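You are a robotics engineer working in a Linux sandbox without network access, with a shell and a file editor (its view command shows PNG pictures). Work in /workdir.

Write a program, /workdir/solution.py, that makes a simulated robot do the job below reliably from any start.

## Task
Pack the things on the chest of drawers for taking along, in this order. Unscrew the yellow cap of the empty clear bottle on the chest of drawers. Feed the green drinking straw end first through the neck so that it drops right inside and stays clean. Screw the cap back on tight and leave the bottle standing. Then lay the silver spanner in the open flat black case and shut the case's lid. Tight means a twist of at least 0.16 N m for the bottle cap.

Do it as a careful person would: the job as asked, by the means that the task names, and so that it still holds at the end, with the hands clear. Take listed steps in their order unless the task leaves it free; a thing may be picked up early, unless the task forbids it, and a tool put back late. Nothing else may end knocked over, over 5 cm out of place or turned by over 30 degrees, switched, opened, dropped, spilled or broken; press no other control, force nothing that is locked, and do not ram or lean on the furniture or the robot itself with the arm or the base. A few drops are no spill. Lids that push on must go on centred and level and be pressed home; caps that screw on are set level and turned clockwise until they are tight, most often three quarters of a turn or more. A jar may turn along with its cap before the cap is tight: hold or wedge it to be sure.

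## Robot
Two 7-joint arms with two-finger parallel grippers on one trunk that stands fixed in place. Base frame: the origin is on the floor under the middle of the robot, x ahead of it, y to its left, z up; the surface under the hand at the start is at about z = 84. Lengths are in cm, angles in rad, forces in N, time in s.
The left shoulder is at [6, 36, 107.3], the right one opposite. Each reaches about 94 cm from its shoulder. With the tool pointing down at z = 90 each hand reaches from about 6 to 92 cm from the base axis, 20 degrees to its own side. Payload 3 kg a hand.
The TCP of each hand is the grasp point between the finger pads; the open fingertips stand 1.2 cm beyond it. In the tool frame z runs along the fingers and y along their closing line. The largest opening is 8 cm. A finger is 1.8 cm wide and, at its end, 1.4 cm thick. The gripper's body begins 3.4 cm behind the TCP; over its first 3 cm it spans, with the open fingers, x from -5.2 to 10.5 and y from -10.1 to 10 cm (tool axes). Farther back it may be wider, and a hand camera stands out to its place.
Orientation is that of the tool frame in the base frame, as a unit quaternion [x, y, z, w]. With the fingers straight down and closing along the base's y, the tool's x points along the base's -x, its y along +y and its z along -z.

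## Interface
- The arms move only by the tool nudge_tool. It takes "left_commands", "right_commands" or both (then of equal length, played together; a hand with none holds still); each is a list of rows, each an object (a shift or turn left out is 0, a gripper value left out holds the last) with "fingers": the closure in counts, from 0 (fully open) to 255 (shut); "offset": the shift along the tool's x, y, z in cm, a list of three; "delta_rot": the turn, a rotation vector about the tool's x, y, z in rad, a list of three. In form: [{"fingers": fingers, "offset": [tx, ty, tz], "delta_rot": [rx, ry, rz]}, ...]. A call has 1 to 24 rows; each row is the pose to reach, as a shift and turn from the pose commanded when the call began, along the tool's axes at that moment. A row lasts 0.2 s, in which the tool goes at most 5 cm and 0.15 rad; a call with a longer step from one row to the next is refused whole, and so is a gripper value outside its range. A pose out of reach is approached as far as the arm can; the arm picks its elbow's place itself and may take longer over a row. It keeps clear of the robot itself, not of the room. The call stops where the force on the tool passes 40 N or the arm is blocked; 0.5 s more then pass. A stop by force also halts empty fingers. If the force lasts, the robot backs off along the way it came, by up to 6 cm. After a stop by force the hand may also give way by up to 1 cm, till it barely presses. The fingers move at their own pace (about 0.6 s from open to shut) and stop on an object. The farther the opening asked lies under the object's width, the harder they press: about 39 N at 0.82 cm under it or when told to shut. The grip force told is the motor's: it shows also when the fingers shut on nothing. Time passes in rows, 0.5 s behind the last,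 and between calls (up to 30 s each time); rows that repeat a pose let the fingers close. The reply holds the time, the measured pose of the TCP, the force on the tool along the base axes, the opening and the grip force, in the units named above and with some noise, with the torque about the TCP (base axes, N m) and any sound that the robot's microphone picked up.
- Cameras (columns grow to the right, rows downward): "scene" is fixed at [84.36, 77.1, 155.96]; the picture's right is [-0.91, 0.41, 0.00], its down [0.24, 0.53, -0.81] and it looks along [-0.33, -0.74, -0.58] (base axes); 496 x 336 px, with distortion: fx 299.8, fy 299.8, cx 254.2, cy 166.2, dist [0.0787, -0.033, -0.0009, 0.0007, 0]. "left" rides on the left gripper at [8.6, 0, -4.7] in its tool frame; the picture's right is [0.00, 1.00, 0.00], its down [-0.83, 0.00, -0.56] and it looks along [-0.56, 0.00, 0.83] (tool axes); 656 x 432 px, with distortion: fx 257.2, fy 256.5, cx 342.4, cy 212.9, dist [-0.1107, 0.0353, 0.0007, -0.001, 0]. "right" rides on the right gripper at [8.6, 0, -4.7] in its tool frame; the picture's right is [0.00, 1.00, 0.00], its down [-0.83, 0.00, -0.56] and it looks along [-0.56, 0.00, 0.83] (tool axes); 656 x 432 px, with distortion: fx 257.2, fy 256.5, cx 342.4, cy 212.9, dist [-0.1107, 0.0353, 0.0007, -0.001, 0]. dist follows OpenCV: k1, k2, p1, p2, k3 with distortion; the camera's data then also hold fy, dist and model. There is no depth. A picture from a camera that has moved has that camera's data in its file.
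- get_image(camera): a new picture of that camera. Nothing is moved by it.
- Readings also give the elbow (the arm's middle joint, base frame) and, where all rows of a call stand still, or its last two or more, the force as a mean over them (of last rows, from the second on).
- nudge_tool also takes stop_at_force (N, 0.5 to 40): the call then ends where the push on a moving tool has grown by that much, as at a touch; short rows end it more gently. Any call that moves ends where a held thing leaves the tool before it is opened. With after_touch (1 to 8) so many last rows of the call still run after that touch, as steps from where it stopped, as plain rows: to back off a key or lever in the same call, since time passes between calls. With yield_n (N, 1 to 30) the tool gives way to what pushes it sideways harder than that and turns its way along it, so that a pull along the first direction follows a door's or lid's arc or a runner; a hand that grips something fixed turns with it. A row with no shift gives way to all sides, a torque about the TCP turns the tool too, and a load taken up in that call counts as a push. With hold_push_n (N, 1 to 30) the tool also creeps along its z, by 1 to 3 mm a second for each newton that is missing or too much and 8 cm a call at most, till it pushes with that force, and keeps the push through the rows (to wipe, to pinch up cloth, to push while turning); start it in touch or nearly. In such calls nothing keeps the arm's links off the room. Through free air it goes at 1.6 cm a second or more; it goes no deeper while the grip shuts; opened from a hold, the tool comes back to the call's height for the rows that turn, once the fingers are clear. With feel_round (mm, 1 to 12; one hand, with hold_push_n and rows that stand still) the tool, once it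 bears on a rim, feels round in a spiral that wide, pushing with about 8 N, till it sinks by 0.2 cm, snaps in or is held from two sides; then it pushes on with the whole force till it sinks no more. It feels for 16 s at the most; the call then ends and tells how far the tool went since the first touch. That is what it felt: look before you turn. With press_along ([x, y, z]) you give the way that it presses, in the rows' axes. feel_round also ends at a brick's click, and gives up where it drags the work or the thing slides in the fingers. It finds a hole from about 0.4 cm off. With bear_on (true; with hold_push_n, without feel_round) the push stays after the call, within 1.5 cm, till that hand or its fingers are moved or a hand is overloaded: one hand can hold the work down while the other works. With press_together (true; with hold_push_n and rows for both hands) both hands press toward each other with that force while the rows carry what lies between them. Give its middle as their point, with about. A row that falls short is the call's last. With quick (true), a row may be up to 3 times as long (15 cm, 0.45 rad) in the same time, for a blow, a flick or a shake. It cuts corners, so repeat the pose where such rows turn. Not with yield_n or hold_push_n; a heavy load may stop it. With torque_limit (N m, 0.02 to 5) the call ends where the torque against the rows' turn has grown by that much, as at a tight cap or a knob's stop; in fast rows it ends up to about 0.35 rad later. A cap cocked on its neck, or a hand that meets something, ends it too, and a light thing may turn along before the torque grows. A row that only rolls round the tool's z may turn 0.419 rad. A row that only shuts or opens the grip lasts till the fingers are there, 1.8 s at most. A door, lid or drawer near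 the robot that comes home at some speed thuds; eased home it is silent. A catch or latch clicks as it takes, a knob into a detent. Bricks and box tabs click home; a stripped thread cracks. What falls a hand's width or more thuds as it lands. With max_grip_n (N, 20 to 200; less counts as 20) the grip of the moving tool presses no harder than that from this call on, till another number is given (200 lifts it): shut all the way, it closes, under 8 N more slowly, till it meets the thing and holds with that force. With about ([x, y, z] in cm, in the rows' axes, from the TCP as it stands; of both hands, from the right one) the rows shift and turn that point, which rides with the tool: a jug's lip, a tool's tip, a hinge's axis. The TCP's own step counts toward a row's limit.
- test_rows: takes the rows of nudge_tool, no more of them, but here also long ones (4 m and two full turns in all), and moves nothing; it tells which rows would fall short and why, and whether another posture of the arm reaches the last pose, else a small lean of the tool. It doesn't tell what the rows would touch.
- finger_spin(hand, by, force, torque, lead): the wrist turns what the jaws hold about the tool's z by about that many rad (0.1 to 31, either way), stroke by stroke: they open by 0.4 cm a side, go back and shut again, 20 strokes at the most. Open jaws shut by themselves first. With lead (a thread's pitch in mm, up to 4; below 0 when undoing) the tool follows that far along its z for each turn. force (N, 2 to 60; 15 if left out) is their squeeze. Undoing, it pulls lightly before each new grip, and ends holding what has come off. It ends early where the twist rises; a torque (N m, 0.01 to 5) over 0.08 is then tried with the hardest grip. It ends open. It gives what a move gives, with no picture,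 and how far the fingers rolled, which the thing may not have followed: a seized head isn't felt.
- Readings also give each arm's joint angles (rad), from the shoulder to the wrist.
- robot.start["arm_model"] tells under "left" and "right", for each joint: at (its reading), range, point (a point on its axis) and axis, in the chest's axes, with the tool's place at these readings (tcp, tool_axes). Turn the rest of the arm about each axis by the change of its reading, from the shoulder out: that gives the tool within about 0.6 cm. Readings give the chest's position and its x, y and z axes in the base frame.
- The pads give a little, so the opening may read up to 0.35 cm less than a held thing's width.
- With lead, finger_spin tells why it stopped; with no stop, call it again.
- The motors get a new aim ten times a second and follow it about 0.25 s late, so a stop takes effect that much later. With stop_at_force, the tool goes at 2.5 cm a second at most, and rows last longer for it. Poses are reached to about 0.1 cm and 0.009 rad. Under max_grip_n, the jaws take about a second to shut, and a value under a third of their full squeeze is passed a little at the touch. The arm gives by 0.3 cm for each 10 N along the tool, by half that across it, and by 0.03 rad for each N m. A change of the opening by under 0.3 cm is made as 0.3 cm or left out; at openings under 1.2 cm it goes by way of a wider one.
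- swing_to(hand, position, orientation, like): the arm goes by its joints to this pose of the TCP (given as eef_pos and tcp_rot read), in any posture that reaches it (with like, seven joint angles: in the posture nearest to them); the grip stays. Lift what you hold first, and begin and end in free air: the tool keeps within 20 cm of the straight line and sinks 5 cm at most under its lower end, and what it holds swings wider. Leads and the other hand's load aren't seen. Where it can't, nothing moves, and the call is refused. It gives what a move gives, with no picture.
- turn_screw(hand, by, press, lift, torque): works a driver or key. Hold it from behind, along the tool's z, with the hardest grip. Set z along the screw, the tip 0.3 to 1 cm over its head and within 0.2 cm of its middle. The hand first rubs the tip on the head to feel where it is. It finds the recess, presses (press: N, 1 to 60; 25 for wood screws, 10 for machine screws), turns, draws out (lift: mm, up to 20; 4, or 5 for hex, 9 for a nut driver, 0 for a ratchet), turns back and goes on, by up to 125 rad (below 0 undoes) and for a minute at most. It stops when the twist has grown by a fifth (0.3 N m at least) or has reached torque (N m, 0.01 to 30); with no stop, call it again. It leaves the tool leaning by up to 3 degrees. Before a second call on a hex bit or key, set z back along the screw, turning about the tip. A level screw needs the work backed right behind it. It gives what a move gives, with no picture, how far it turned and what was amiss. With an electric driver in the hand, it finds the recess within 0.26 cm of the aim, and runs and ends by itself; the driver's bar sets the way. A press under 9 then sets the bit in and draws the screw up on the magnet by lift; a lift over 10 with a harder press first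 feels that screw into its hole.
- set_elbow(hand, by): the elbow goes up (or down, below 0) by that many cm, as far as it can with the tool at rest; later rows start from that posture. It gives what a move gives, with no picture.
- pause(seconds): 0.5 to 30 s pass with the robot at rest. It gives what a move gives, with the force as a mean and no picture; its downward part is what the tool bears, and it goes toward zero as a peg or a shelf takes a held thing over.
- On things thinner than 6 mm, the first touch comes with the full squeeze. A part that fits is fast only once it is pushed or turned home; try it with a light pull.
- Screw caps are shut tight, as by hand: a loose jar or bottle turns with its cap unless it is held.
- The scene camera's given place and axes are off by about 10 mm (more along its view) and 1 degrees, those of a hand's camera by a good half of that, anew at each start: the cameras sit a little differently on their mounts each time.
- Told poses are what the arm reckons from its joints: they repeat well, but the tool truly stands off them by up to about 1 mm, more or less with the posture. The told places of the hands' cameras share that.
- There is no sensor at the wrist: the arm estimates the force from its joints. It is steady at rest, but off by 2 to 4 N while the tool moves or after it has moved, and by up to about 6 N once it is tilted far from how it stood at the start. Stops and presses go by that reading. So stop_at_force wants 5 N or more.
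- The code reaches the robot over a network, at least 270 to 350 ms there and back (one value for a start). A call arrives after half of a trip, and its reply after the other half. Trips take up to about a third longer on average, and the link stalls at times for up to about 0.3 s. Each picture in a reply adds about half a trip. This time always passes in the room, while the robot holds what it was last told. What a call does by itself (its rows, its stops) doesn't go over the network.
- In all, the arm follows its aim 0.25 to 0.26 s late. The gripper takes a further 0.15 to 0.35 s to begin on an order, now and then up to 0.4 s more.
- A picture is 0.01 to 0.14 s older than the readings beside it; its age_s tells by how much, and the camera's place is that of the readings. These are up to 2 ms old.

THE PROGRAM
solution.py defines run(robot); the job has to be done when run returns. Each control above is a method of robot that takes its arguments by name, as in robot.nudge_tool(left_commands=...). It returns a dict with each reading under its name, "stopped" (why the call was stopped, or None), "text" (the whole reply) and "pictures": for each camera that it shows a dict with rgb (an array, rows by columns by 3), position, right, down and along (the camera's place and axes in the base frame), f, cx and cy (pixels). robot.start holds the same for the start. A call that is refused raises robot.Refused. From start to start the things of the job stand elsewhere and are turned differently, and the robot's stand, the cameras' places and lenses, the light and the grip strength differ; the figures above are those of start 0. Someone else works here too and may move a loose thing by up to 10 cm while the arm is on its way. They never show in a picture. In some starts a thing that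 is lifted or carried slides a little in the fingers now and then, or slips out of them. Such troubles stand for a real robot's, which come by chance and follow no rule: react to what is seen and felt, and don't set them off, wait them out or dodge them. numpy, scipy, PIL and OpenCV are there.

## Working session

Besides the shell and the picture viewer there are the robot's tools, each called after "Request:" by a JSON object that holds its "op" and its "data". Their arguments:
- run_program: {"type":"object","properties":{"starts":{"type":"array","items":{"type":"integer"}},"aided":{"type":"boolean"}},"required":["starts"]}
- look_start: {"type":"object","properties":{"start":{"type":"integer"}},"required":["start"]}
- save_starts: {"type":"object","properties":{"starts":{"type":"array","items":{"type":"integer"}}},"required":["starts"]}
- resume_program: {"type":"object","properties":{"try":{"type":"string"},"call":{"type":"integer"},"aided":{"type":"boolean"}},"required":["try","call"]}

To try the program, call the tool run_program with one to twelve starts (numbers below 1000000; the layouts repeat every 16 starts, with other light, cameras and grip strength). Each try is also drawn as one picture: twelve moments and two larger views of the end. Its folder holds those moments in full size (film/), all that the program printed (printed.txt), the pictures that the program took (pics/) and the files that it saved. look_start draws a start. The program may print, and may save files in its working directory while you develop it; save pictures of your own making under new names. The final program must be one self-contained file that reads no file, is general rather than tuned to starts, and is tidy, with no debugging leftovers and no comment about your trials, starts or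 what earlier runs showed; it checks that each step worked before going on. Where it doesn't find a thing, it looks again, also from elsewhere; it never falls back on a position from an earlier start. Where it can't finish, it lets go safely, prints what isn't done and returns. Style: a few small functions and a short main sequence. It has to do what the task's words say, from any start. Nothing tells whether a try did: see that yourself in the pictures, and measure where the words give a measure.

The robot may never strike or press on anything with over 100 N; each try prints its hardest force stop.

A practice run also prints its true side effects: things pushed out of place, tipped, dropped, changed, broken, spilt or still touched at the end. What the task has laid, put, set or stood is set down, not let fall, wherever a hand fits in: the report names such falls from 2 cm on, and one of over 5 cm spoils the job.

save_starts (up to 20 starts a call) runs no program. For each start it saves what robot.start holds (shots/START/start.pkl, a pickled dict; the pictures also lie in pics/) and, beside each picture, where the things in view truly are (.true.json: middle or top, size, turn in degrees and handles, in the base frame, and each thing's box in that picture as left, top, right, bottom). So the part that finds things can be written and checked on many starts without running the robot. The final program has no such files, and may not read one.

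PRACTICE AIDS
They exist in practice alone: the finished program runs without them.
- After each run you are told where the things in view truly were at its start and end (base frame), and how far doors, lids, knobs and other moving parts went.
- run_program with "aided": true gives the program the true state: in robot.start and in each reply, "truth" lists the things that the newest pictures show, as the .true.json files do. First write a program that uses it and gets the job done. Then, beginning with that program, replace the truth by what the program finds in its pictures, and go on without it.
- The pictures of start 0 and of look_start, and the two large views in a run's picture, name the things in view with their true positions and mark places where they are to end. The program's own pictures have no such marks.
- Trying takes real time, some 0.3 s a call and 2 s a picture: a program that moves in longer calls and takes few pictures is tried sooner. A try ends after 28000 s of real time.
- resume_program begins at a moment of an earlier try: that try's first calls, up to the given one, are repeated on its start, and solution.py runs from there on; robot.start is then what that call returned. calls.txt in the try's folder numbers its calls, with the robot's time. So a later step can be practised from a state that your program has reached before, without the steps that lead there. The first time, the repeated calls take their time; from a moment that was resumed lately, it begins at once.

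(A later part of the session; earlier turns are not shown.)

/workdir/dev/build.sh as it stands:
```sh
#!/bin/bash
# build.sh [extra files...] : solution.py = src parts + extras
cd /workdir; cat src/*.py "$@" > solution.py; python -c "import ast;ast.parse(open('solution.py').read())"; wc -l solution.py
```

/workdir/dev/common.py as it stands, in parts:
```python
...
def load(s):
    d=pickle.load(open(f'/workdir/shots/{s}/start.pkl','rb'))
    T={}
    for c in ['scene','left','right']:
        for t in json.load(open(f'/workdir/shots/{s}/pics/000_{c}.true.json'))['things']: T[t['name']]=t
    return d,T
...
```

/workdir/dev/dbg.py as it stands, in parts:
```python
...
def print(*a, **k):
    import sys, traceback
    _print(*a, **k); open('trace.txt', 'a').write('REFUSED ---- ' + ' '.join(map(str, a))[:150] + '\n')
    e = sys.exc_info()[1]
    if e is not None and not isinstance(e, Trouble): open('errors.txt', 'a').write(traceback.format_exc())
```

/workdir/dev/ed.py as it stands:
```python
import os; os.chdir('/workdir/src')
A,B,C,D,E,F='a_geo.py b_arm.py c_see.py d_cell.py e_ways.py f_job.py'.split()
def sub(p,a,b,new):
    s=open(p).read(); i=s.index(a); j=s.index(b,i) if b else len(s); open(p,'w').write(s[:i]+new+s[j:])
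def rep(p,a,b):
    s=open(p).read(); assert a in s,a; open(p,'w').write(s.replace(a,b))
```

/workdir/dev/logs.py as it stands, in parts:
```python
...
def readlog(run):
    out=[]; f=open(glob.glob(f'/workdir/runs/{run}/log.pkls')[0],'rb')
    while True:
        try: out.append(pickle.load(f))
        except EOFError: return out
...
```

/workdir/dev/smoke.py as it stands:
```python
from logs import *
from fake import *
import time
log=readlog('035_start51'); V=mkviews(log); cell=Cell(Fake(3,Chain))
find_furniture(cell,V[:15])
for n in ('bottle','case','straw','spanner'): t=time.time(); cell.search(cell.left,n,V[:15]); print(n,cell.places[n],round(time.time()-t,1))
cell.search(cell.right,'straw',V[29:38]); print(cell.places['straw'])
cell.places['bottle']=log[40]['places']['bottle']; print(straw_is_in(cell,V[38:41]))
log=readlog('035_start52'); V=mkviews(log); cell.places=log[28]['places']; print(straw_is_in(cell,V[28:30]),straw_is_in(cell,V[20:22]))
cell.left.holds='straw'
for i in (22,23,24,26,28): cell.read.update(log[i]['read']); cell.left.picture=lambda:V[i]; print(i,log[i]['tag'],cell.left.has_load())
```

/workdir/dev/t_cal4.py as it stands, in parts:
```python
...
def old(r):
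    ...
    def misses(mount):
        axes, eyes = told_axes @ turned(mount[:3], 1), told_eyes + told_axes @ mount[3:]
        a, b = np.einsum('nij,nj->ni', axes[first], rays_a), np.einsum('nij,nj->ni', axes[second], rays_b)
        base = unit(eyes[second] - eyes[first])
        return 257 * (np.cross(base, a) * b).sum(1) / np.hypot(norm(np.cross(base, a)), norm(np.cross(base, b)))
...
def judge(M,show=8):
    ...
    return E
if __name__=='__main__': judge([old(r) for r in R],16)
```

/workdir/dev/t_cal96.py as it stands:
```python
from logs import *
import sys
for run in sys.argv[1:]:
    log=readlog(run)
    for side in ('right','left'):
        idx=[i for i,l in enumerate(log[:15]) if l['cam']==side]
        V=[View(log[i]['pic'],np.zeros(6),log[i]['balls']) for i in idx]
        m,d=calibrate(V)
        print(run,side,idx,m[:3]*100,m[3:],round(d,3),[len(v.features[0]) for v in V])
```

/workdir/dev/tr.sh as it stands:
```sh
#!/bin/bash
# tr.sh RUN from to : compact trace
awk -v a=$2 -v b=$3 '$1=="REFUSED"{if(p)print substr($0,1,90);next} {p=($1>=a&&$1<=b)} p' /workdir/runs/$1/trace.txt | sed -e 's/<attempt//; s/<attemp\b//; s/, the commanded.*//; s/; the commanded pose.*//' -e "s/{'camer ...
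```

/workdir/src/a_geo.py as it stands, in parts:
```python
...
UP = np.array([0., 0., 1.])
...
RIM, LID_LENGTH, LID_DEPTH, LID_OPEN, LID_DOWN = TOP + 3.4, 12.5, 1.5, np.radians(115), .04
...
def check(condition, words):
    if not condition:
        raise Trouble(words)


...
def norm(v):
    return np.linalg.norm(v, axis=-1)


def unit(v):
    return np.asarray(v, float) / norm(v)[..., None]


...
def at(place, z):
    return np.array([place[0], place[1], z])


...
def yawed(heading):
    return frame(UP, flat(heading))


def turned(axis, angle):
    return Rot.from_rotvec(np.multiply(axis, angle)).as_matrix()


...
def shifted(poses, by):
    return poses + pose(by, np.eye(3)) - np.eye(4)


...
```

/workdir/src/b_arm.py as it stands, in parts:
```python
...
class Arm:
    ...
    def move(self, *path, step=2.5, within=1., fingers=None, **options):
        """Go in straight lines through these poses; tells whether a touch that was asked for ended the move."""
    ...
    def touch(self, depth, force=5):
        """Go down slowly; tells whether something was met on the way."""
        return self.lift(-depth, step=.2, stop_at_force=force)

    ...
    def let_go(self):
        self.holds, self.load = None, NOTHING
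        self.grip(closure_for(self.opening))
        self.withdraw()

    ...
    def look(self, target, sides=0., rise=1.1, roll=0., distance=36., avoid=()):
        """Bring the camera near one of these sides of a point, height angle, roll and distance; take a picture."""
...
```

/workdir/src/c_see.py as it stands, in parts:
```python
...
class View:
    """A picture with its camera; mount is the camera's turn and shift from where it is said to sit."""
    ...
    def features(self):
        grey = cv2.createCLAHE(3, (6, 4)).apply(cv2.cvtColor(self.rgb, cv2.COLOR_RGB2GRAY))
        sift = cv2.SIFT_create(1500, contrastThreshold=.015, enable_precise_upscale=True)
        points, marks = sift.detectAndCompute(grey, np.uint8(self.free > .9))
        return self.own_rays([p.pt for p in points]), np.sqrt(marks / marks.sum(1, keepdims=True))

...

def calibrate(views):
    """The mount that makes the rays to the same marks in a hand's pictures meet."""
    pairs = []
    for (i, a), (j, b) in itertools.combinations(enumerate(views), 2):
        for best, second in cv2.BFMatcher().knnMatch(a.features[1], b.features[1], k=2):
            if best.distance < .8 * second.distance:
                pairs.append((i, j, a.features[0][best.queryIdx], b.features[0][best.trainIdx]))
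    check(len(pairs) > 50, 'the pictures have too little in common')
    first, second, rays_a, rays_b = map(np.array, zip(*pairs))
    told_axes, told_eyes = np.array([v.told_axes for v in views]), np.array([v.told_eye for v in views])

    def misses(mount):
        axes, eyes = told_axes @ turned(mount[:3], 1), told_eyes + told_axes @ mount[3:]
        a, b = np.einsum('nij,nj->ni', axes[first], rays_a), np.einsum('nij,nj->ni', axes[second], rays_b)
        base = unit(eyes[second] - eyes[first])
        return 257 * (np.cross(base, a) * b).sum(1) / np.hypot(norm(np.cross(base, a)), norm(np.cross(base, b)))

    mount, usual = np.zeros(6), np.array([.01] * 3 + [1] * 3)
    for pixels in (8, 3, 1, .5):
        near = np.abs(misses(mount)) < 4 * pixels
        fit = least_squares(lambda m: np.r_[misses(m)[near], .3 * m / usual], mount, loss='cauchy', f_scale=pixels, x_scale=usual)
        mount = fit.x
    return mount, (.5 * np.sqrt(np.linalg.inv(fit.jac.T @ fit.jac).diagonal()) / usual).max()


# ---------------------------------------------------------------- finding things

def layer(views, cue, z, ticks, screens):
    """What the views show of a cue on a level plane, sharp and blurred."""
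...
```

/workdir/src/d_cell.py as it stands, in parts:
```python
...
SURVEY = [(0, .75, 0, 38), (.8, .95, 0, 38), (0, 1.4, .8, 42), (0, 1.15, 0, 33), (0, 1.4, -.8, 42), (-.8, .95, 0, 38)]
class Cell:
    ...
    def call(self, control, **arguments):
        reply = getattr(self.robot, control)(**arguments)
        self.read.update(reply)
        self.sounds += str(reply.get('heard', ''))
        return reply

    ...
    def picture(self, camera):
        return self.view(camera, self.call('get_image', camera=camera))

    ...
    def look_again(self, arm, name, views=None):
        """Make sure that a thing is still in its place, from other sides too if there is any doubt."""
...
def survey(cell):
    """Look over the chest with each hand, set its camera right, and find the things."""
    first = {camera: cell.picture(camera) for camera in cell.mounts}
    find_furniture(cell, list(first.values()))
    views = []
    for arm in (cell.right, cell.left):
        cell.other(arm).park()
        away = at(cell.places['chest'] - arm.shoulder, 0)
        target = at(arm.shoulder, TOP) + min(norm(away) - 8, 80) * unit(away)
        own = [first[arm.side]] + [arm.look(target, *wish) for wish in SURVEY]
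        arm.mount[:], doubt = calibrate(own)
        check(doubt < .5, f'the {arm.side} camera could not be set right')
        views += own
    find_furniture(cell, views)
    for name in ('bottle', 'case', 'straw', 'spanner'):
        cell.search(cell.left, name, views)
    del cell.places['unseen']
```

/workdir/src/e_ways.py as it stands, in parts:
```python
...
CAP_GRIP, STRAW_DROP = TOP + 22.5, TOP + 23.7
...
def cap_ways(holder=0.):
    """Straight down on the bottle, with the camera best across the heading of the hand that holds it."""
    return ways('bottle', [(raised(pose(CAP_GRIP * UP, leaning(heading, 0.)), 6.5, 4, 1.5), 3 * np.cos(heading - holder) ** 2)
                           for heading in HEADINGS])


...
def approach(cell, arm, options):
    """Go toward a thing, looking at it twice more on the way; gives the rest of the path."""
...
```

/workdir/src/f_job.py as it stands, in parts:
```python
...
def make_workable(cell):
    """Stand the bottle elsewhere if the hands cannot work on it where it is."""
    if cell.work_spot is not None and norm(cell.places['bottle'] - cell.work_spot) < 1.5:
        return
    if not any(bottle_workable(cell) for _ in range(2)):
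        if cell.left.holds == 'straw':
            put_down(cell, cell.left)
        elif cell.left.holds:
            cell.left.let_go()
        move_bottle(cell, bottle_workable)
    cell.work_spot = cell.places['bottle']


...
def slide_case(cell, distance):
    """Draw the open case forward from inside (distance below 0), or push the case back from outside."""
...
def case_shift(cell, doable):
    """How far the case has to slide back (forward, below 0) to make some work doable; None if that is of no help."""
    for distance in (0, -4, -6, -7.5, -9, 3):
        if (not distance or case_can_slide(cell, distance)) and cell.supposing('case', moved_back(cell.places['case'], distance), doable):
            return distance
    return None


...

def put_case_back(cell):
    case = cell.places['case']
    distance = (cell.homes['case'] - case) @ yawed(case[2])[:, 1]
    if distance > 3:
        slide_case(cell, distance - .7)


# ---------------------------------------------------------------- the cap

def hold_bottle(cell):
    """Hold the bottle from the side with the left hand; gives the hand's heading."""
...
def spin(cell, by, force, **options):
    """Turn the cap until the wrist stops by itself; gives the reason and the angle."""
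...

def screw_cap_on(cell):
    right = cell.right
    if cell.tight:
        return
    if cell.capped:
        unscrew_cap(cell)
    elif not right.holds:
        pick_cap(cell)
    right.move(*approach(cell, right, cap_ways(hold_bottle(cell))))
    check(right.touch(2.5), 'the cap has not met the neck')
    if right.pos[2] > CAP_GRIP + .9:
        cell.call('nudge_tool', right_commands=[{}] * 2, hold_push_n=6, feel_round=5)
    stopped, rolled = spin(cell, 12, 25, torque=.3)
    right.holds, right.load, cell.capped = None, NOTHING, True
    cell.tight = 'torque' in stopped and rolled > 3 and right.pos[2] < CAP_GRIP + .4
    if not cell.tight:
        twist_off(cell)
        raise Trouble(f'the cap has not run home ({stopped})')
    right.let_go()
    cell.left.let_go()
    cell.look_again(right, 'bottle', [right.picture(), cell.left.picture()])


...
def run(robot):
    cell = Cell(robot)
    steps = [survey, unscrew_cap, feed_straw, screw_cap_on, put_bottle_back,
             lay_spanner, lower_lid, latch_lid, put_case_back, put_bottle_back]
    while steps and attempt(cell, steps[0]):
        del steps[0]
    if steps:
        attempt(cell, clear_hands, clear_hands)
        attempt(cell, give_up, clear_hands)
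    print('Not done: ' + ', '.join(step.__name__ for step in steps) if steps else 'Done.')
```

```bash
cd /workdir; dev/tr.sh 049_start97 108 290 170 | grep -v "picture\|park\|look<" | cut -c1-150
```

```text
109 t235.3 move<hold_bottle<screw_cap_on L  [59.83,7.66,98.02] F[1.9,0.0,0.5] w8.0 g0.0 
110 t237.2 grip<hold_bottle<screw_cap_on L {max_grip_n: 30} [59.84,7.65,98.03] F[1.9,0.1,0.5] w5.49 g30.1 
111 t239.0 swing<approach<screw_cap_on R  [59.86,7.24,113.04] F[-0.7,-0.7,1.6] w3.01 g32.0  dq0.02
112 t239.9 move<approach<screw_cap_on R  [59.84,7.18,112.97] F[-0.5,0.5,1.2] w3.01 g32.4 
114 t241.5 move<approach<screw_cap_on R  [59.81,7.32,110.51] F[0.1,-1.4,0.9] w3.01 g32.2 
116 t243.3 move<screw_cap_on R  [59.95,7.42,108.02] F[-1.2,-1.1,0.9] w3.01 g32.1 
117 t245.2 move<touch<screw_cap_on R {stop_at_force: 5} [59.97,7.46,107.59] F[-0.5,-1.4,0.8] w3.01 g32.2 {stopped: "row 6 (right hand): FORCE
118 t252.3 screw_cap_on R {hold_push_n: 6,feel_round: 5} [59.87,7.09,106.82] F[-0.9,0.3,1.9] w3.01 g31.6 {stopped: row 2 (right hand): it sank and bea
119 t280.6 spin<screw_cap_on R {by: 12,force: 25,lead: 3,torque: 0.3} [59.76,7.14,106.45] F[0.3,0.8,0.7] w4.62 g0.0 {stopped: the twist at the wrist r
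120 t282.1 grip<let_go<screw_cap_on R [59.76,7.14,106.45] F[0.4,0.7,0.8] w8.0 g0.1 
121 t287.1 move<withdraw<let_go<screw_cap_on R  [59.84,7.31,112.99] F[-0.5,-0.7,0.3] w8.0 g0.1 
122 t288.5 grip<let_go<screw_cap_on L [59.78,7.58,98.02] F[1.3,1.0,0.9] w7.97 g0.1 
123 t290.5 move<withdraw<let_go<screw_cap_on L  [59.86,18.63,100.99] F[1.8,0.4,0.8] w7.97 g0.0 
127 t301.5 swing<approach<carry_bottle<put_bottle_back R  [56.2,7.49,116.16] F[-0.8,-0.1,1.9] w8.0 g0.0  dq0.05
128 t302.5 move<approach<carry_bottle<put_bottle_back R  [56.23,7.37,116.15] F[-1.1,-0.2,1.7] w8.0 g0.1 
130 t304.5 move<approach<carry_bottle<put_bottle_back R  [58.08,7.15,110.6] F[-1.0,-1.7,1.4] w8.0 g0.0 
132 t306.3 move<carry_bottle<put_bottle_back R  [59.69,7.16,106.4] F[-1.0,-0.3,2.5] w8.0 g0.0 
133 t308.9 grip<carry_bottle<put_bottle_back R {max_grip_n: 25} [59.72,7.15,106.38] F[-1.3,-0.2,1.9] w3.01 g24.8 
134 t313.9 move<carry_bottle<put_bottle_back R  [83.05,-8.06,107.58] F[-1.8,-0.3,1.0] w3.01 g25.3 
135 t316.5 move<touch<carry_bottle<put_bottle_back R {stop_at_force: 5} [83.07,-8.05,106.38] F[-0.6,-0.8,2.1] w3.01 g25.1 {stopped: "row 9 (right hand
136 t318.3 grip<let_go<carry_bottle<put_bottle_back R [83.07,-8.05,106.38] F[-0.6,-0.7,1.7] w8.0 g0.1 
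137 t320.1 move<withdraw<let_go<carry_bottle<put_bottle_back R  [79.24,-8.01,117.3] F[-0.4,-0.9,1.3] w8.0 g0.0 
141 t326.9 swing<approach<pick_spanner<lay_spanner R  [41.72,-4.98,97.35] F[-0.4,-1.1,1.4] w8.0 g0.1  dq0.03
142 t328.6 move<approach<pick_spanner<lay_spanner R  [41.73,-5.0,97.35] F[-1.3,-0.9,1.0] w2.29 g0.1 
144 t330.9 move<approach<pick_spanner<lay_spanner R  [41.93,-4.55,89.31] F[-0.1,-1.1,0.7] w2.29 g0.1 
146 t333.4 move<withdraw<look_again<approach<pick_spanner<lay_spanner<a R  [41.73,-5.05,97.35] F[0.1,-1.1,0.7] w2.29 g0.0 
REFUSED ---- lay_spanner: the spanner has moved
155 t350.4 swing<approach<pick_spanner<lay_spanner R  [49.44,-7.09,97.39] F[0.0,-0.3,1.1] w2.29 g0.1  dq0.02
156 t351.4 move<approach<pick_spanner<lay_spanner R  [49.44,-7.16,97.26] F[-0.1,-0.1,1.5] w2.29 g0.3 
158 t353.9 move<approach<pick_spanner<lay_spanner R  [49.56,-7.13,89.4] F[-0.5,0.2,2.7] w2.29 g0.1 
160 t357.0 move<pick_spanner<lay_spanner R  [49.44,-7.11,85.32] F[-0.7,-0.2,1.0] w2.29 g0.2 
161 t358.4 grip<pick_spanner<lay_spanner R [49.44,-7.12,85.32] F[-0.5,-0.3,0.7] w0.96 g31.9 
162 t360.4 move<take_rod<pick_spanner<lay_spanner R  [49.53,-7.22,93.34] F[-0.1,-1.3,-1.2] w0.0 g25.2 {stopped: row 6 (right hand): the held thing lef
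REFUSED ---- lay_spanner: row 6 (right hand): the held thing left the tool; the
163 t361.8 grip<let_go<clear_hands<recover R [49.53,-7.22,93.32] F[-0.1,-1.4,-1.0] w2.29 g0.1 
172 t378.6 swing<approach<pick_spanner<lay_spanner R  [49.76,-7.4,97.3] F[-0.2,-1.3,1.1] w2.29 g0.0  dq0.02
173 t379.6 move<approach<pick_spanner<lay_spanner R  [49.72,-7.5,97.43] F[0.1,-1.3,0.6] w2.29 g0.0 
175 t382.1 move<approach<pick_spanner<lay_spanner R  [49.76,-7.41,89.28] F[-1.1,0.3,1.9] w2.29 g0.0 
177 t385.2 move<pick_spanner<lay_spanner R  [49.88,-7.26,85.62] F[-1.7,-0.8,6.1] w2.29 g0.2 
178 t386.6 grip<pick_spanner<lay_spanner R [49.91,-7.31,85.46] F[-0.6,-0.3,5.7] w0.96 g31.9 
179 t388.1 move<take_rod<pick_spanner<lay_spanner R  [49.82,-7.38,90.02] F[0.5,-1.4,0.6] w0.0 g25.2 {stopped: row 4 (right hand): the held thing left 
REFUSED ---- lay_spanner: row 4 (right hand): the held thing left the tool; the
180 t389.3 grip<let_go<clear_hands<recover R [49.83,-7.39,90.03] F[0.5,-1.0,0.5] w2.29 g0.0 
189 t408.6 swing<approach<slide_case<make_room<pick_spanner<lay_ R  [52.14,-25.64,99.06] F[0.2,-0.4,1.6] w2.29 g0.1  dq0.01
190 t410.1 move<approach<slide_case<make_room<pick_spanner<lay_spanner< R  [52.15,-25.54,99.08] F[-0.6,-0.7,1.5] w6.01 g0.1 
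192 t412.4 move<approach<slide_case<make_room<pick_spanner<lay_spanner< R  [53.11,-26.08,91.93] F[-0.2,-1.1,0.7] w6.01 g0.0 
194 t416.4 move<slide_case<make_room<pick_spanner<lay_spanner R  [56.35,-20.88,87.11] F[-0.6,-1.6,0.7] w6.01 g0.1 
195 t418.2 move<withdraw<slide_case<make_room<pick_spanner<lay_spanner< R  [56.26,-20.86,98.98] F[-0.2,-1.2,0.6] w6.01 g0.0 
REFUSED ---- lay_spanner: no hand can get at the spanner
213 t454.7 swing<approach<slide_case<make_room<pick_spanner<lay_ R  [53.89,-23.29,99.08] F[-0.5,-0.9,1.5] w6.01 g0.0  dq0.10
214 t456.5 move<approach<slide_case<make_room<pick_spanner<lay_spanner< R  [54.04,-23.11,98.96] F[-1.2,-1.8,2.1] w6.01 g0.1 
216 t458.6 move<approach<slide_case<make_room<pick_spanner<lay_spanner< R  [53.59,-22.94,92.1] F[0.8,-0.4,1.3] w6.01 g0.0 
218 t462.7 move<slide_case<make_room<pick_spanner<lay_spanner R  [57.9,-18.34,86.97] F[-0.3,-1.5,1.4] w6.01 g0.1 
219 t464.8 move<withdraw<slide_case<make_room<pick_spanner<lay_spanner< R  [57.82,-18.36,99.12] F[-0.9,0.0,0.5] w6.01 g0.0 
221 t470.2 swing<approach<pick_spanner<lay_spanner R  [47.11,-13.1,97.16] F[0.1,0.8,1.7] w6.01 g0.0  dq0.03
222 t471.7 move<approach<pick_spanner<lay_spanner R  [47.19,-13.08,97.24] F[-0.5,-0.5,0.8] w2.29 g0.0 
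224 t474.1 move<approach<pick_spanner<lay_spanner R  [48.37,-10.95,89.51] F[-1.1,-1.8,1.8] w2.29 g0.0 
226 t477.3 move<pick_spanner<lay_spanner R  [48.34,-10.76,85.61] F[-0.7,-0.1,0.9] w2.29 g0.1 
227 t478.7 grip<pick_spanner<lay_spanner R [48.33,-10.78,85.61] F[-1.8,0.5,1.5] w1.15 g32.1 
228 t480.4 move<take_rod<pick_spanner<lay_spanner R  [48.1,-11.5,91.5] F[0.4,-0.5,1.0] w0.0 g25.1 {stopped: row 5 (right hand): the held thing left th
REFUSED ---- lay_spanner: row 5 (right hand): the held thing left the tool; the
229 t481.8 grip<let_go<clear_hands<recover R [48.09,-11.47,91.5] F[1.0,-0.9,1.2] w2.29 g0.1 
238 t498.4 swing<approach<pick_spanner<lay_spanner R  [48.28,-11.29,97.36] F[-0.7,-0.2,0.5] w2.29 g0.0  dq0.01
239 t499.5 move<approach<pick_spanner<lay_spanner R  [48.29,-11.28,97.25] F[1.1,-0.8,0.8] w2.29 g0.0 
241 t501.9 move<approach<pick_spanner<lay_spanner R  [48.34,-11.1,89.44] F[0.5,-1.0,1.1] w2.29 g0.0 
243 t505.0 move<pick_spanner<lay_spanner R  [48.22,-11.3,85.34] F[-0.2,-0.4,1.5] w2.29 g0.1 
244 t506.4 grip<pick_spanner<lay_spanner R [48.21,-11.31,85.3] F[-0.4,-0.4,1.3] w1.21 g31.8 
245 t508.4 move<take_rod<pick_spanner<lay_spanner R  [48.24,-11.25,93.38] F[0.1,-0.9,-0.1] w1.21 g31.5 
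246 t511.6 swing<approach<lay_spanner R  [58.69,-12.4,90.29] F[-1.1,-1.1,0.3] w1.21 g32.1  dq0.02
247 t512.6 move<approach<lay_spanner R  [58.69,-12.26,90.29] F[-1.3,-0.3,0.6] w1.21 g32.4 
249 t514.3 move<approach<lay_spanner R  [58.67,-12.41,89.91] F[1.4,-0.5,0.1] w1.21 g32.3 
251 t516.2 move<lay_spanner R  [58.65,-12.28,87.05] F[-0.1,-0.1,0.6] w1.21 g32.2 
252 t518.6 move<touch<lay_spanner R {stop_at_force: 5} [58.67,-12.27,86.1] F[-0.1,-0.4,1.9] w1.21 g32.1 {stopped: "row 8 (right hand): FORCE
253 t519.6 move<lay_spanner R  [58.65,-12.29,86.49] F[-0.5,-1.3,-0.3] w1.21 g32.1 
254 t521.3 grip<let_go<lay_spanner R [58.65,-12.28,86.53] F[-0.3,-1.7,0.1] w1.8 g0.0 
255 t523.3 move<withdraw<let_go<lay_spanner R  [57.48,-13.97,100.05] F[0.5,-0.1,-0.8] w1.8 g0.1 
257 t528.5 swing<approach<lower_lid R  [70.67,0.5,105.96] F[-0.8,-0.7,0.9] w1.8 g0.1  dq0.05
258 t530.0 move<approach<lower_lid R  [70.64,0.41,106.06] F[-0.2,-1.8,0.9] w0.0 g25.0 
260 t531.9 move<approach<lower_lid R  [71.31,0.25,102.57] F[-1.1,-0.9,0.9] w0.0 g24.7 
262 t534.9 move<lower_lid R  [72.08,-0.46,97.16] F[-0.5,-0.4,2.1] w0.0 g24.6 
263 t540.5 move<lower_lid R  [60.95,-14.97,94.34] F[0.0,0.2,1.5] w0.0 g24.7 
264 t541.7 move<lower_lid R  [60.31,-15.61,93.05] F[0.2,-1.1,1.1] w0.0 g24.2 
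265 t543.1 move<withdraw<lower_lid R  [59.54,-14.99,100.02] F[-0.6,-0.5,-0.2] w0.0 g24.2 
272 t555.6 swing<approach<latch_lid R  [59.68,-16.56,102.22] F[-0.9,-1.3,1.7] w0.0 g24.3  dq0.00
273 t556.6 move<approach<latch_lid R  [59.69,-16.54,102.21] F[-0.3,-1.8,1.1] w0.0 g24.7 
275 t559.0 move<approach<latch_lid R  [59.57,-16.15,94.33] F[-0.1,0.5,1.5] w0.0 g24.3 
277 t560.9 move<latch_lid R  [59.57,-16.15,91.8] F[-0.9,-0.7,1.6] w0.0 g24.8 
278 t563.6 move<touch<latch_lid R {stop_at_force: 8} [59.6,-16.14,90.7] F[-0.3,-1.6,3.5] w0.0 g24.8 {stopped: "row 9 (right hand): FORCE
279 t564.6 move<latch_lid R  [59.58,-16.15,91.26] F[0.2,-1.1,-0.1] w0.0 g24.7 
280 t567.5 move<touch<latch_lid R {stop_at_force: 16} [59.61,-16.19,90.23] F[0.1,-0.6,1.5] w0.0 g25.0 {stopped: "row 11 (right hand): FORCE
281 t569.5 move<withdraw<latch_lid R  [59.65,-16.1,102.22] F[0.2,-1.1,-0.5] w0.0 g24.7 
REFUSED ---- Done.
```

```bash
cd /workdir/dev; grep -o "^[0-9]* .*pic[0-9]*$" ../runs/049_start97/trace.txt | awk '$1>180&&$1<228{printf "%s:%s ",$1,$NF}'; python - <<'E'
from logs import *
log=readlog('049_start97')
last=None
for i,l in enumerate(log):
    if i>48 and 'spanner' in l['places']:
        s=str(l['places']['spanner'])+str(l['places']['case'])
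        if s!=last: print(i,l['tag'],s)
        last=s
E
```

```text
182:pic61 184:pic62 186:pic63 188:pic64 191:pic65 193:pic66 196:pic67 202:pic68 204:pic69 206:pic70 212:pic71 215:pic72 217:pic73 220:pic74 223:pic75 225:pic76 49 look<search<look_again<approach<pick_spa [41.97 -4.56  1.04][ 58.62 -17.25   5.6 ]
52 look<pick_spanner<lay_spanner<attempt [49.43 -7.13  1.11][ 58.62 -17.25   5.6 ]
53 look_again<approach<pick_spanner<lay_spa [49.43 -7.13  1.11][ 58.5  -17.19   5.59]
54 look_again<approach<pick_spanner<lay_spa [49.52 -7.08  1.13][ 58.5  -17.19   5.59]
55 look<search<recover<attempt [49.53 -7.22 -2.01][ 58.5  -17.19   5.59]
58 look<pick_spanner<lay_spanner<attempt [49.75 -7.44 -2.06][ 58.5  -17.19   5.59]
59 look_again<approach<pick_spanner<lay_spa [49.75 -7.44 -2.06][ 58.56 -17.25   5.59]
60 look_again<approach<pick_spanner<lay_spa [49.79 -7.42 -2.04][ 58.56 -17.25   5.59]
61 look<search<recover<attempt [49.82 -7.38 -2.05][ 58.56 -17.25   5.59]
64 look<pick_spanner<lay_spanner<attempt [50.38 -7.94 -2.13][ 58.56 -17.25   5.59]
65 look_again<approach<slide_case<make_room [50.38 -7.94 -2.13][ 58.82 -17.5    5.6 ]
66 look_again<approach<slide_case<make_room [50.38 -7.94 -2.13][ 58.91 -17.26   5.7 ]
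67 look_again<slide_case<make_room<pick_spa [50.38 -7.94 -2.13][ 60.99 -15.25   5.6 ]
68 look<search<recover<attempt [50.38 -7.94 -2.13][ 60.66 -15.27   5.61]
71 look<pick_spanner<lay_spanner<attempt [50.31 -8.07 -2.13][ 60.66 -15.27   5.61]
72 look_again<approach<slide_case<make_room [50.31 -8.07 -2.13][ 60.55 -15.03   5.6 ]
73 look_again<approach<slide_case<make_room [50.31 -8.07 -2.13][ 60.43 -14.93   5.58]
74 look_again<slide_case<make_room<pick_spa [50.31 -8.07 -2.13][ 62.45 -12.69   5.6 ]
75 look_again<approach<pick_spanner<lay_spa [50.31 -8.07 -2.13][ 62.38 -12.56   5.58]
76 look_again<approach<pick_spanner<lay_spa [50.15 -7.89 -2.11][ 62.38 -12.56   5.58]
77 look<search<recover<attempt [ 48.1  -11.5    1.03][ 62.38 -12.56   5.58]
80 look<pick_spanner<lay_spanner<attempt [49.95 -8.53  1.02][ 62.38 -12.56   5.58]
81 look_again<approach<pick_spanner<lay_spa [49.95 -8.53  1.02][ 62.54 -12.69   5.61]
82 look_again<approach<pick_spanner<lay_spa [50.01 -8.4   1.03][ 62.54 -12.69   5.61]
83 look_again<approach<lay_spanner<attempt [49.92 -8.56  1.02][ 62.54 -12.69   5.61]
84 look_again<approach<lay_spanner<attempt [49.92 -8.56  1.02][ 62.55 -12.72   5.61]
85 look_again<lay_spanner<attempt [ 61.3  -14.16  -0.69][ 62.55 -12.7    5.61]
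```

```bash
cd /workdir/dev; cat ../runs/050_*/printed.txt | sort | uniq -c; cat > t_calcache2.py <<'E'
from logs import *
import os
from multiprocessing import Pool
cv2.setNumThreads(1)
def one(run):
    log=readlog(run); res=[]
    for side in ('right','left'):
        idx=[i for i,l in enumerate(log) if l['cam']==side]
        views=[View(log[i]['pic'],np.zeros(6),log[i]['balls']) for i in idx]
        pairs=[]
        for (i, a), (j, b) in itertools.combinations(enumerate(views), 2):
            for best, second in cv2.BFMatcher().knnMatch(a.features[1], b.features[1], k=2):
                if best.distance < .8 * second.distance:
                    pairs.append((i, j, a.features[0][best.queryIdx], b.features[0][best.trainIdx]))
        res.append(dict(run=run,side=side,idx=idx,pairs=list(map(np.array,zip(*pairs))),axes=np.array([v.told_axes for v in views]),eyes=np.array([v.told_eye for v in views])))
    return res
if __name__=='__main__':
    runs=sorted(p.split('/')[-2] for p in glob.glob('/workdir/runs/050*/log.pkls'))
    with Pool(os.cpu_count()) as p: R=sum(p.map(one,runs,1),[])
    pickle.dump(R,open('cal2.pkl','wb')); print(len(R))
E
time OMP_NUM_THREADS=1 OPENBLAS_NUM_THREADS=1 python t_calcache2.py
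cat > t_cal7.py <<'E'
from t_cal4 import *
R=pickle.load(open('cal2.pkl','rb'))
def subset(r,keep):
    m=np.isin(r['pairs'][0],keep)&np.isin(r['pairs'][1],keep)
    return dict(r,pairs=[p[m] for p in r['pairs']])
ref=np.array([old(r) for r in R])
def ev(name,keep,fn=old):
    E=np.array([fn(subset(r,keep)) for r in R])-ref
    # error of a point 14 cm from the camera, 20 deg below the axis
    p=np.array([0,4.8,13.2]); e=E[:,3:]+np.cross(E[:,:3],p)
    print(name,'rms',np.sqrt((e**2).mean(0)),'max',np.abs(e).max(0),'rot',np.sqrt((E[:,:3]**2).mean(0))*100)
pat=lambda p:[0]+[1+3*i+k for i,ks in enumerate(p) for k in np.atleast_1d(ks)]
if __name__=='__main__':
    for r,m in zip(R,ref): print(r['run'],r['side'],m[:3]*100,m[3:])
    for p in [(0,)*6,(1,2,1,2,1,2),(2,1,2,1,2,1),(0,1,2,0,1,2),(0,2,1,0,2,1),(0,1,1,0,2,2),(0,2,2,0,1,1),(1,0,2,1,0,2),[(1,2)]*6,[(0,2)]*6,[(0,1)]*6]: ev(p,pat(p))
E
time python t_cal7.py
```

```text
20
050_start19 right [-0.03  0.37  0.72] [ 0.07 -0.52  0.16]
050_start19 left [-0.67 -0.01  0.19] [ 0.05 -0.    0.41]
050_start20 right [-0.55 -0.38  1.27] [-0.06  0.39  0.07]
050_start20 left [-0.4  -0.05  0.42] [ 0.36 -0.04 -0.61]
050_start22 right [-0.01 -0.14  0.35] [0.91 0.47 0.73]
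050_start22 left [-0.07  0.25 -0.48] [-0.25 -0.19  0.97]
050_start46 right [-0.04 -0.58  0.49] [-0.28 -0.51 -0.61]
050_start46 left [-0.22  0.35  0.14] [ 0.01 -0.01  0.74]
050_start47 right [-0.09  1.29 -0.42] [-0.14  0.57 -0.3 ]
050_start47 left [-0.71 -0.16  0.05] [ 0.55 -0.52  1.4 ]
050_start64 right [ 0.14  0.44 -0.14] [0.49 0.72 0.39]
050_start64 left [ 0.43  0.75 -0.58] [ 0.29 -0.08  0.77]
050_start66 right [ 1.68  0.14 -0.66] [ 0.2  -0.55 -0.53]
050_start66 left [ 0.71 -0.21  0.35] [-0.2   0.35 -0.95]
050_start75 right [0.8  0.33 0.27] [0.33 0.16 0.95]
050_start75 left [-0.71  0.53 -1.61] [-0.04 -0.37 -0.03]
050_start89 right [ 0.1  -0.08  1.23] [ 0.79  0.02 -0.36]
050_start89 left [ 0.23 -0.39 -0.09] [-0.48 -0.66  0.86]
050_start96 right [0.48 0.2  0.2 ] [-0.01 -0.08  1.68]
050_start96 left [ 0.45  0.86 -0.23] [-0.04  0.05 -0.5 ]
(0, 0, 0, 0, 0, 0) rms [0.06 0.13 0.17] max [0.17 0.33 0.29] rot [0.32 0.18 0.24]
(1, 2, 1, 2, 1, 2) rms [0.12 0.18 0.1 ] max [0.4  0.44 0.19] rot [0.31 0.33 0.14]
(2, 1, 2, 1, 2, 1) rms [0.25 0.19 0.14] max [0.89 0.57 0.43] rot [0.3  0.39 0.14]
(0, 1, 2, 0, 1, 2) rms [0.08 0.14 0.11] max [0.19 0.39 0.28] rot [0.21 0.15 0.13]
(0, 2, 1, 0, 2, 1) rms [0.09 0.13 0.21] max [0.26 0.43 0.76] rot [0.22 0.17 0.23]
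(0, 1, 1, 0, 2, 2) rms [0.03 0.11 0.15] max [0.1  0.35 0.29] rot [0.2  0.11 0.11]
(0, 2, 2, 0, 1, 1) rms [0.11 0.19 0.1 ] max [0.35 0.66 0.39] rot [0.22 0.16 0.11]
(1, 0, 2, 1, 0, 2) rms [0.06 0.1  0.1 ] max [0.18 0.36 0.26] rot [0.19 0.12 0.11]
[(1, 2), (1, 2), (1, 2), (1, 2), (1, 2), (1, 2)] rms [0.05 0.12 0.07] max [0.22 0.44 0.21] rot [0.22 0.12 0.04]
[(0, 2), (0, 2), (0, 2), (0, 2), (0, 2), (0, 2)] rms [0.06 0.03 0.05] max [0.24 0.08 0.08] rot [0.07 0.15 0.07]
[(0, 1), (0, 1), (0, 1), (0, 1), (0, 1), (0, 1)] rms [0.09 0.06 0.06] max [0.39 0.23 0.14] rot [0.18 0.3  0.07]
real	1m1.412s
user	1m52.759s
sys	0m6.428s

real	0m42.301s
user	1m9.517s
sys	0m1.117s
```

```bash
cd /workdir/dev; cat > t_cal8.py <<'E'
import t_cal4
from t_cal7 import *
def new(r,depth=True,uniq=True,n0=1e9,prior=.3,usual=np.array([.01]*3+[1.]*3),sched=(8,3,1,.5),plane=0):
    first, second, rays_a, rays_b=r['pairs']; told_axes,told_eyes=r['axes'],r['eyes']
    if uniq:
        _,inv,cnt=np.unique(np.c_[first,second,rays_b],axis=0,return_inverse=True,return_counts=True)
        k=cnt[inv.ravel()]==1; first, second, rays_a, rays_b=first[k], second[k], rays_a[k], rays_b[k]
    def misses(mount,k=slice(None),full=False):
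        axes, eyes = told_axes @ turned(mount[:3], 1), told_eyes + told_axes @ mount[3:]
        a, b = np.einsum('nij,nj->ni', axes[first[k]], rays_a[k]), np.einsum('nij,nj->ni', axes[second[k]], rays_b[k])
        base = eyes[second[k]] - eyes[first[k]]
        miss=257 * (np.cross(base, a) * b).sum(1) / np.hypot(norm(np.cross(base, a)), norm(np.cross(base, b)))
        if not full: return miss
        n=np.cross(a,b); t=(np.cross(base,b)*n).sum(1)/(n*n).sum(1)
        return miss,t,eyes[first,2]+t*a[:,2]
    mount=np.zeros(6)
    for pixels in sched:
        m,t,z=misses(mount,full=True)
        near = np.abs(m) < 4 * pixels
        if depth: near&=(t>12)&(t<200)
        pair=(first*30+second)[near]; w=(1+np.bincount(pair)[pair]/n0)**-.5
        def res(m):
            e=misses(m,near); return np.r_[w*np.sign(e)*pixels*np.sqrt(np.log1p((e/pixels)**2)), prior*m/usual]
        mount = least_squares(res, mount, x_scale=usual,ftol=1e-5).x
    return mount
pats=[(0,)*6,(1,2,1,2,1,2),(2,1,2,1,2,1),(0,1,2,0,1,2),(0,2,1,0,2,1),(0,2,2,0,1,1)]
U=np.array([.007]*3+[.35,.35,.7])
if __name__=='__main__':
  for kw in [dict(depth=False,uniq=False),dict(depth=False),dict(),dict(n0=10),dict(usual=U,prior=.6),dict(n0=10,usual=U,prior=.4),dict(n0=10,usual=U,prior=.4,sched=(8,3,1)),dict(n0=10,usual=U,prior=.8,sched=(5,2,1))]:
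    ref=np.array([new(r,**kw) for r in R])
    E=np.array([[new(subset(r,pat(p)),**kw) for r in R] for p in pats])-ref
    e=E[...,3:]+np.cross(E[...,:3],[0,4.8,13.2])
    print(kw,'\n  rms',np.sqrt((e**2).mean((0,1))),'by pat',np.sqrt((e**2).sum(-1).mean(1)),'max',np.abs(e).max((0,1)))
    t_cal4.judge([new(r,**kw) for r in t_cal4.R],3)
E
time OMP_NUM_THREADS=1 OPENBLAS_NUM_THREADS=1 python t_cal8.py | grep -v "^P"
```

```text
{'depth': False, 'uniq': False} 
  rms [0.15 0.18 0.21] by pat [0.45 0.19 0.38 0.24 0.29 0.28] max [0.93 0.66 1.69]
err mad [0.16 0.11 0.25] rms [0.18 0.21 0.4 ]
   049_start96 right [0.31 0.16 3.84] [0.37 0.29 2.25] 0.86
   033_start47 left [ 0.58 -0.53  1.56] [0.58 0.06 1.54] 0.82
   048_start22 right [0.33 0.91 2.01] [-0.28  0.43  1.43] 0.87
{'depth': False} 
  rms [0.12 0.13 0.14] by pat [0.31 0.2  0.21 0.24 0.2  0.18] max [0.52 0.49 0.71]
err mad [0.17 0.12 0.26] rms [0.19 0.19 0.39]
   048_start22 right [0.32 0.9  2.1 ] [-0.26  0.46  1.61] 0.87
   049_start89 right [ 0.19 -0.04  1.17] [-0.32  0.07  1.62] 0.83
   033_start46 left [0.17 0.23 0.82] [ 0.66 -0.03  1.49] 0.75
{} 
  rms [0.04 0.06 0.12] by pat [0.21 0.08 0.08 0.17 0.12 0.09] max [0.14 0.21 0.62]
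err mad [0.16 0.12 0.19] rms [0.15 0.11 0.28]
   033_start46 left [0.08 0.33 0.75] [0.64 0.11 1.68] 0.75
   033_start47 left [ 0.58 -0.52  1.6 ] [0.57 0.1  1.64] 0.82
   033_start6 left [ 0.08 -0.16  0.86] [-0.1   0.06  0.64] 0.85
{'n0': 10} 
  rms [0.04 0.06 0.11] by pat [0.21 0.08 0.08 0.17 0.11 0.09] max [0.13 0.23 0.63]
err mad [0.16 0.12 0.2 ] rms [0.15 0.11 0.27]
   033_start46 left [0.09 0.31 0.78] [0.64 0.09 1.64] 0.75
   033_start47 left [ 0.58 -0.53  1.56] [0.58 0.08 1.55] 0.82
   035_start53 left [ 0.05 -0.07  0.41] [-0.12 -0.21 -0.62] 0.85
{'usual': array([0.01, 0.01, 0.01, 0.35, 0.35, 0.7 ]), 'prior': 0.6} 
  rms [0.03 0.06 0.12] by pat [0.22 0.08 0.07 0.17 0.12 0.08] max [0.13 0.22 0.66]
err mad [0.16 0.11 0.18] rms [0.15 0.11 0.25]
   033_start47 left [ 0.57 -0.51  1.58] [0.55 0.01 1.47] 0.82
   033_start46 left [0.08 0.32 0.71] [0.61 0.06 1.43] 0.75
   035_start53 left [ 0.01 -0.1   0.43] [-0.15 -0.23 -0.56] 0.85
{'n0': 10, 'usual': array([0.01, 0.01, 0.01, 0.35, 0.35, 0.7 ]), 'prior': 0.4} 
  rms [0.03 0.06 0.11] by pat [0.2  0.09 0.07 0.17 0.12 0.08] max [0.14 0.19 0.67]
err mad [0.16 0.1  0.2 ] rms [0.15 0.11 0.25]
   033_start46 left [0.09 0.29 0.71] [0.61 0.03 1.36] 0.75
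   033_start47 left [ 0.55 -0.5   1.53] [ 0.55 -0.    1.38] 0.82
   035_start53 left [ 0.06 -0.07  0.39] [-0.1 -0.2 -0.6] 0.85
{'n0': 10, 'usual': array([0.01, 0.01, 0.01, 0.35, 0.35, 0.7 ]), 'prior': 0.4, 'sched': (8, 3, 1)} 
  rms [0.04 0.06 0.11] by pat [0.19 0.11 0.1  0.17 0.12 0.09] max [0.16 0.21 0.58]
err mad [0.16 0.11 0.22] rms [0.15 0.11 0.28]
   033_start47 left [ 0.54 -0.5   1.57] [0.55 0.06 1.49] 0.82
   033_start46 left [0.08 0.28 0.67] [0.62 0.05 1.44] 0.75
   035_start53 left [ 0.09 -0.07  0.35] [-0.1  -0.21 -0.69] 0.85
{'n0': 10, 'usual': array([0.01, 0.01, 0.01, 0.35, 0.35, 0.7 ]), 'prior': 0.8, 'sched': (5, 2, 1)} 
  rms [0.05 0.07 0.13] by pat [0.22 0.12 0.1  0.2  0.14 0.09] max [0.19 0.23 0.75]
err mad [0.15 0.1  0.18] rms [0.14 0.11 0.23]
   033_start47 left [ 0.49 -0.45  1.47] [ 0.5  -0.04  1.24] 0.82
   033_start46 left [0.08 0.25 0.55] [ 0.56 -0.01  1.05] 0.75
   035_start53 left [ 0.09 -0.09  0.3 ] [-0.08 -0.2  -0.62] 0.85
real	2m4.263s
user	2m1.663s
sys	0m1.367s
```

```bash
cd /workdir; grep -h "feel_round" runs/0[34]*/trace.txt | sed -e 's/.*g[0-9.]* {/{/' -e "s/'the right tool went.*//" | cut -c1-260 | sed -E 's/[0-9]+\.[0-9]+/N/g' | sort | uniq -c; grep -h "feel_round" runs/033_start41/trace.txt | cut -c1-420
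```

```text
      5 {
     18 {'stopped': 'stopped in row 2 (right hand): it sank and bears again, or is held from two sides; the commanded pose is now the measured one', 
154 t311.8 screw_cap_on<attempt R {'hold_push_n': 6, 'feel_round': 5} [58.35, 5.66, 107.31] F[-0.3, -0.6, -0.3] w3.04 g32.3 {'the right tool went since the first touch': [-0.48, -0.3, -0.39]}
```

```bash
cd /workdir/dev; python - <<'E'
from ed import *
sub(C,'def calibrate(views):','\n\n# ---------------------------------------------------------------- finding things','''def common_marks(views):
    """Rays to the marks that two views have in common beyond doubt, and the numbers of those views."""
    rows = []
    for (i, a), (j, b) in itertools.combinations(enumerate(views), 2):
        for best, second in cv2.BFMatcher().knnMatch(a.features[1], b.features[1], k=2):
            if best.distance < .8 * second.distance:
                rows.append([i, j, *b.features[0][best.trainIdx], *a.features[0][best.queryIdx]])
    check(len(rows) > 50, 'the pictures have too little in common')
    _, index, count = np.unique(np.array(rows)[:, :5], axis=0, return_index=True, return_counts=True)
    rows = np.array(rows)[index[count == 1]]
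    return rows[:, 5:], rows[:, 2:5], rows[:, 0].astype(int), rows[:, 1].astype(int)


def calibrate(views):
    """The mount that makes the rays to the same marks in a hand's pictures meet, and how doubtful it is."""
    rays_a, rays_b, first, second = common_marks(views)
    told_axes, told_eyes = np.array([v.told_axes for v in views]), np.array([v.told_eye for v in views])

    def meeting(mount):
        """By how many pixels two rays miss each other, and how far out."""
        axes, eyes = told_axes @ turned(mount[:3], 1), told_eyes + told_axes @ mount[3:]
        a, b = np.einsum('nij,nj->ni', axes[first], rays_a), np.einsum('nij,nj->ni', axes[second], rays_b)
        (over_a, over_b), normal = np.cross(eyes[second] - eyes[first], [a, b]), np.cross(a, b)
        return 257 * (over_a * b).sum(1) / np.hypot(norm(over_a), norm(over_b)), (over_b * normal).sum(1) / norm(normal) ** 2

    mount, usual = np.zeros(6), np.array([.01] * 3 + [1] * 3)
    for pixels in (8, 3, 1, .5):
        misses, depths = meeting(mount)
        good = (np.abs(misses) < 4 * pixels) & (depths > 12) & (depths < 200)
        fit = least_squares(lambda m: np.r_[meeting(m)[0][good], .3 * m / usual], mount, loss='cauchy', f_scale=pixels, x_scale=usual)
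        mount = fit.x
    return mount, (.5 * np.sqrt(np.linalg.inv(fit.jac.T @ fit.jac).diagonal()) / usual).max()
''')
rep(D,'''        own = [first[arm.side]] + [arm.look(target, *wish) for wish in SURVEY]
''','''        targets = target + np.outer([-14, 14] * 3, np.cross(UP, unit(away)))
        own = [first[arm.side]] + [arm.look(point, *wish) for point, wish in zip(targets, SURVEY)]
''')
rep(F,'''def screw_cap_on(cell):
    right = cell.right
''','''def seat_cap(cell, above):
    """Set the cap down on the neck; tells whether it has sunk over the rim."""
    cell.right.move(above)
    check(cell.right.touch(2.5), 'the cap has not met the neck')
    if cell.right.pos[2] < CAP_GRIP + .9:
        return True
    return 'sank' in str(cell.call('nudge_tool', right_commands=[{}] * 2, hold_push_n=6, feel_round=5)['stopped'])


def screw_cap_on(cell):
    left, right = cell.arms
''')
sub(F,'''    right.move(*approach(cell, right, cap_ways(hold_bottle(cell))))
''','''    stopped, rolled = spin(cell, 12''','''    seen, = approach(cell, right, cap_ways(hold_bottle(cell)))
    to_held = at(left.pose @ [0, 0, .3, 1] - seen[:, 3], 0)
    check(any(seat_cap(cell, shifted(seen, share * to_held)) for share in (.4, 1, 0)), 'the cap does not go over the neck')
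''')
rep(F,'''    cell.left.let_go()
    cell.look_again(right, 'bottle', [right.picture(), cell.left.picture()])''','''    left.let_go()
    cell.look_again(right, 'bottle', [right.picture(), left.picture()])''')
rep(F,'(0, -4, -6, -7.5, -9, 3)','(0, -4, -6, -7.5, -9, 3, 6)')
sub(F,'def put_case_back(cell):','\n\n# ---------------------------------------------------------------- the cap','''def put_case_back(cell):
    """Slide the case to where it stood: forward while it is open, back when it is shut."""
    case = cell.places['case']
    distance = (cell.homes['case'] - case) @ yawed(case[2])[:, 1]
    if (distance > 3 if cell.lid == LID_DOWN else distance < -3.6):
        slide_case(cell, distance - .7 * np.sign(distance))
''')
rep(F,'lay_spanner, lower_lid, latch_lid,','lay_spanner, put_case_back, lower_lid, latch_lid,')
E
python smoke.py; python t_cal96.py 049_start96 049_start89; cd ..; dev/build.sh dev/dbg.py
```

```text
bottle [58.62 11.53  0.  ] 2.5
case [67.91 -9.47  0.62] 6.4
straw [77.56 20.93  0.79] 1.8
spanner [44.4  -3.89  1.03] 7.4
[73.33 14.93  1.15]
False
True False
22 look_again<approach<pick_straw<feed_stra False
23 look_again<approach<pick_straw<feed_stra True
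24 feed_straw<attempt True
26 feed_straw<attempt True
28 feed_straw<attempt False
049_start96 right [1, 3, 4, 5, 6, 7, 8] [0.3  0.03 0.07] [ 0.06 -0.17  1.6 ] 0.194 [1406, 1373, 1339, 1396, 1348, 1355, 1378]
049_start96 left [0, 9, 10, 11, 12, 13, 14] [ 0.63  0.72 -0.37] [ 0.04  0.16 -0.64] 0.216 [1354, 1273, 1302, 1347, 1310, 1307, 1352]
049_start89 right [1, 3, 4, 5, 6, 7, 8] [-0.09 -0.26  1.39] [ 0.93 -0.08 -0.61] 0.191 [1391, 1375, 1275, 1341, 1343, 1242, 1298]
049_start89 left [0, 9, 10, 11, 12, 13, 14] [ 0.27 -0.26  0.08] [-0.54 -0.65  0.86] 0.208 [1380, 1298, 1293, 1304, 1321, 1304, 1324]
1690 solution.py
```

```bash
cd /workdir/dev; python - <<'E'
from ed import *
rep(F,"(cell.homes['case'] - case)","(cell.homes.get('case', case) - case)")
E
cd ..; dev/build.sh dev/dbg.py
```

```text
1690 solution.py
```

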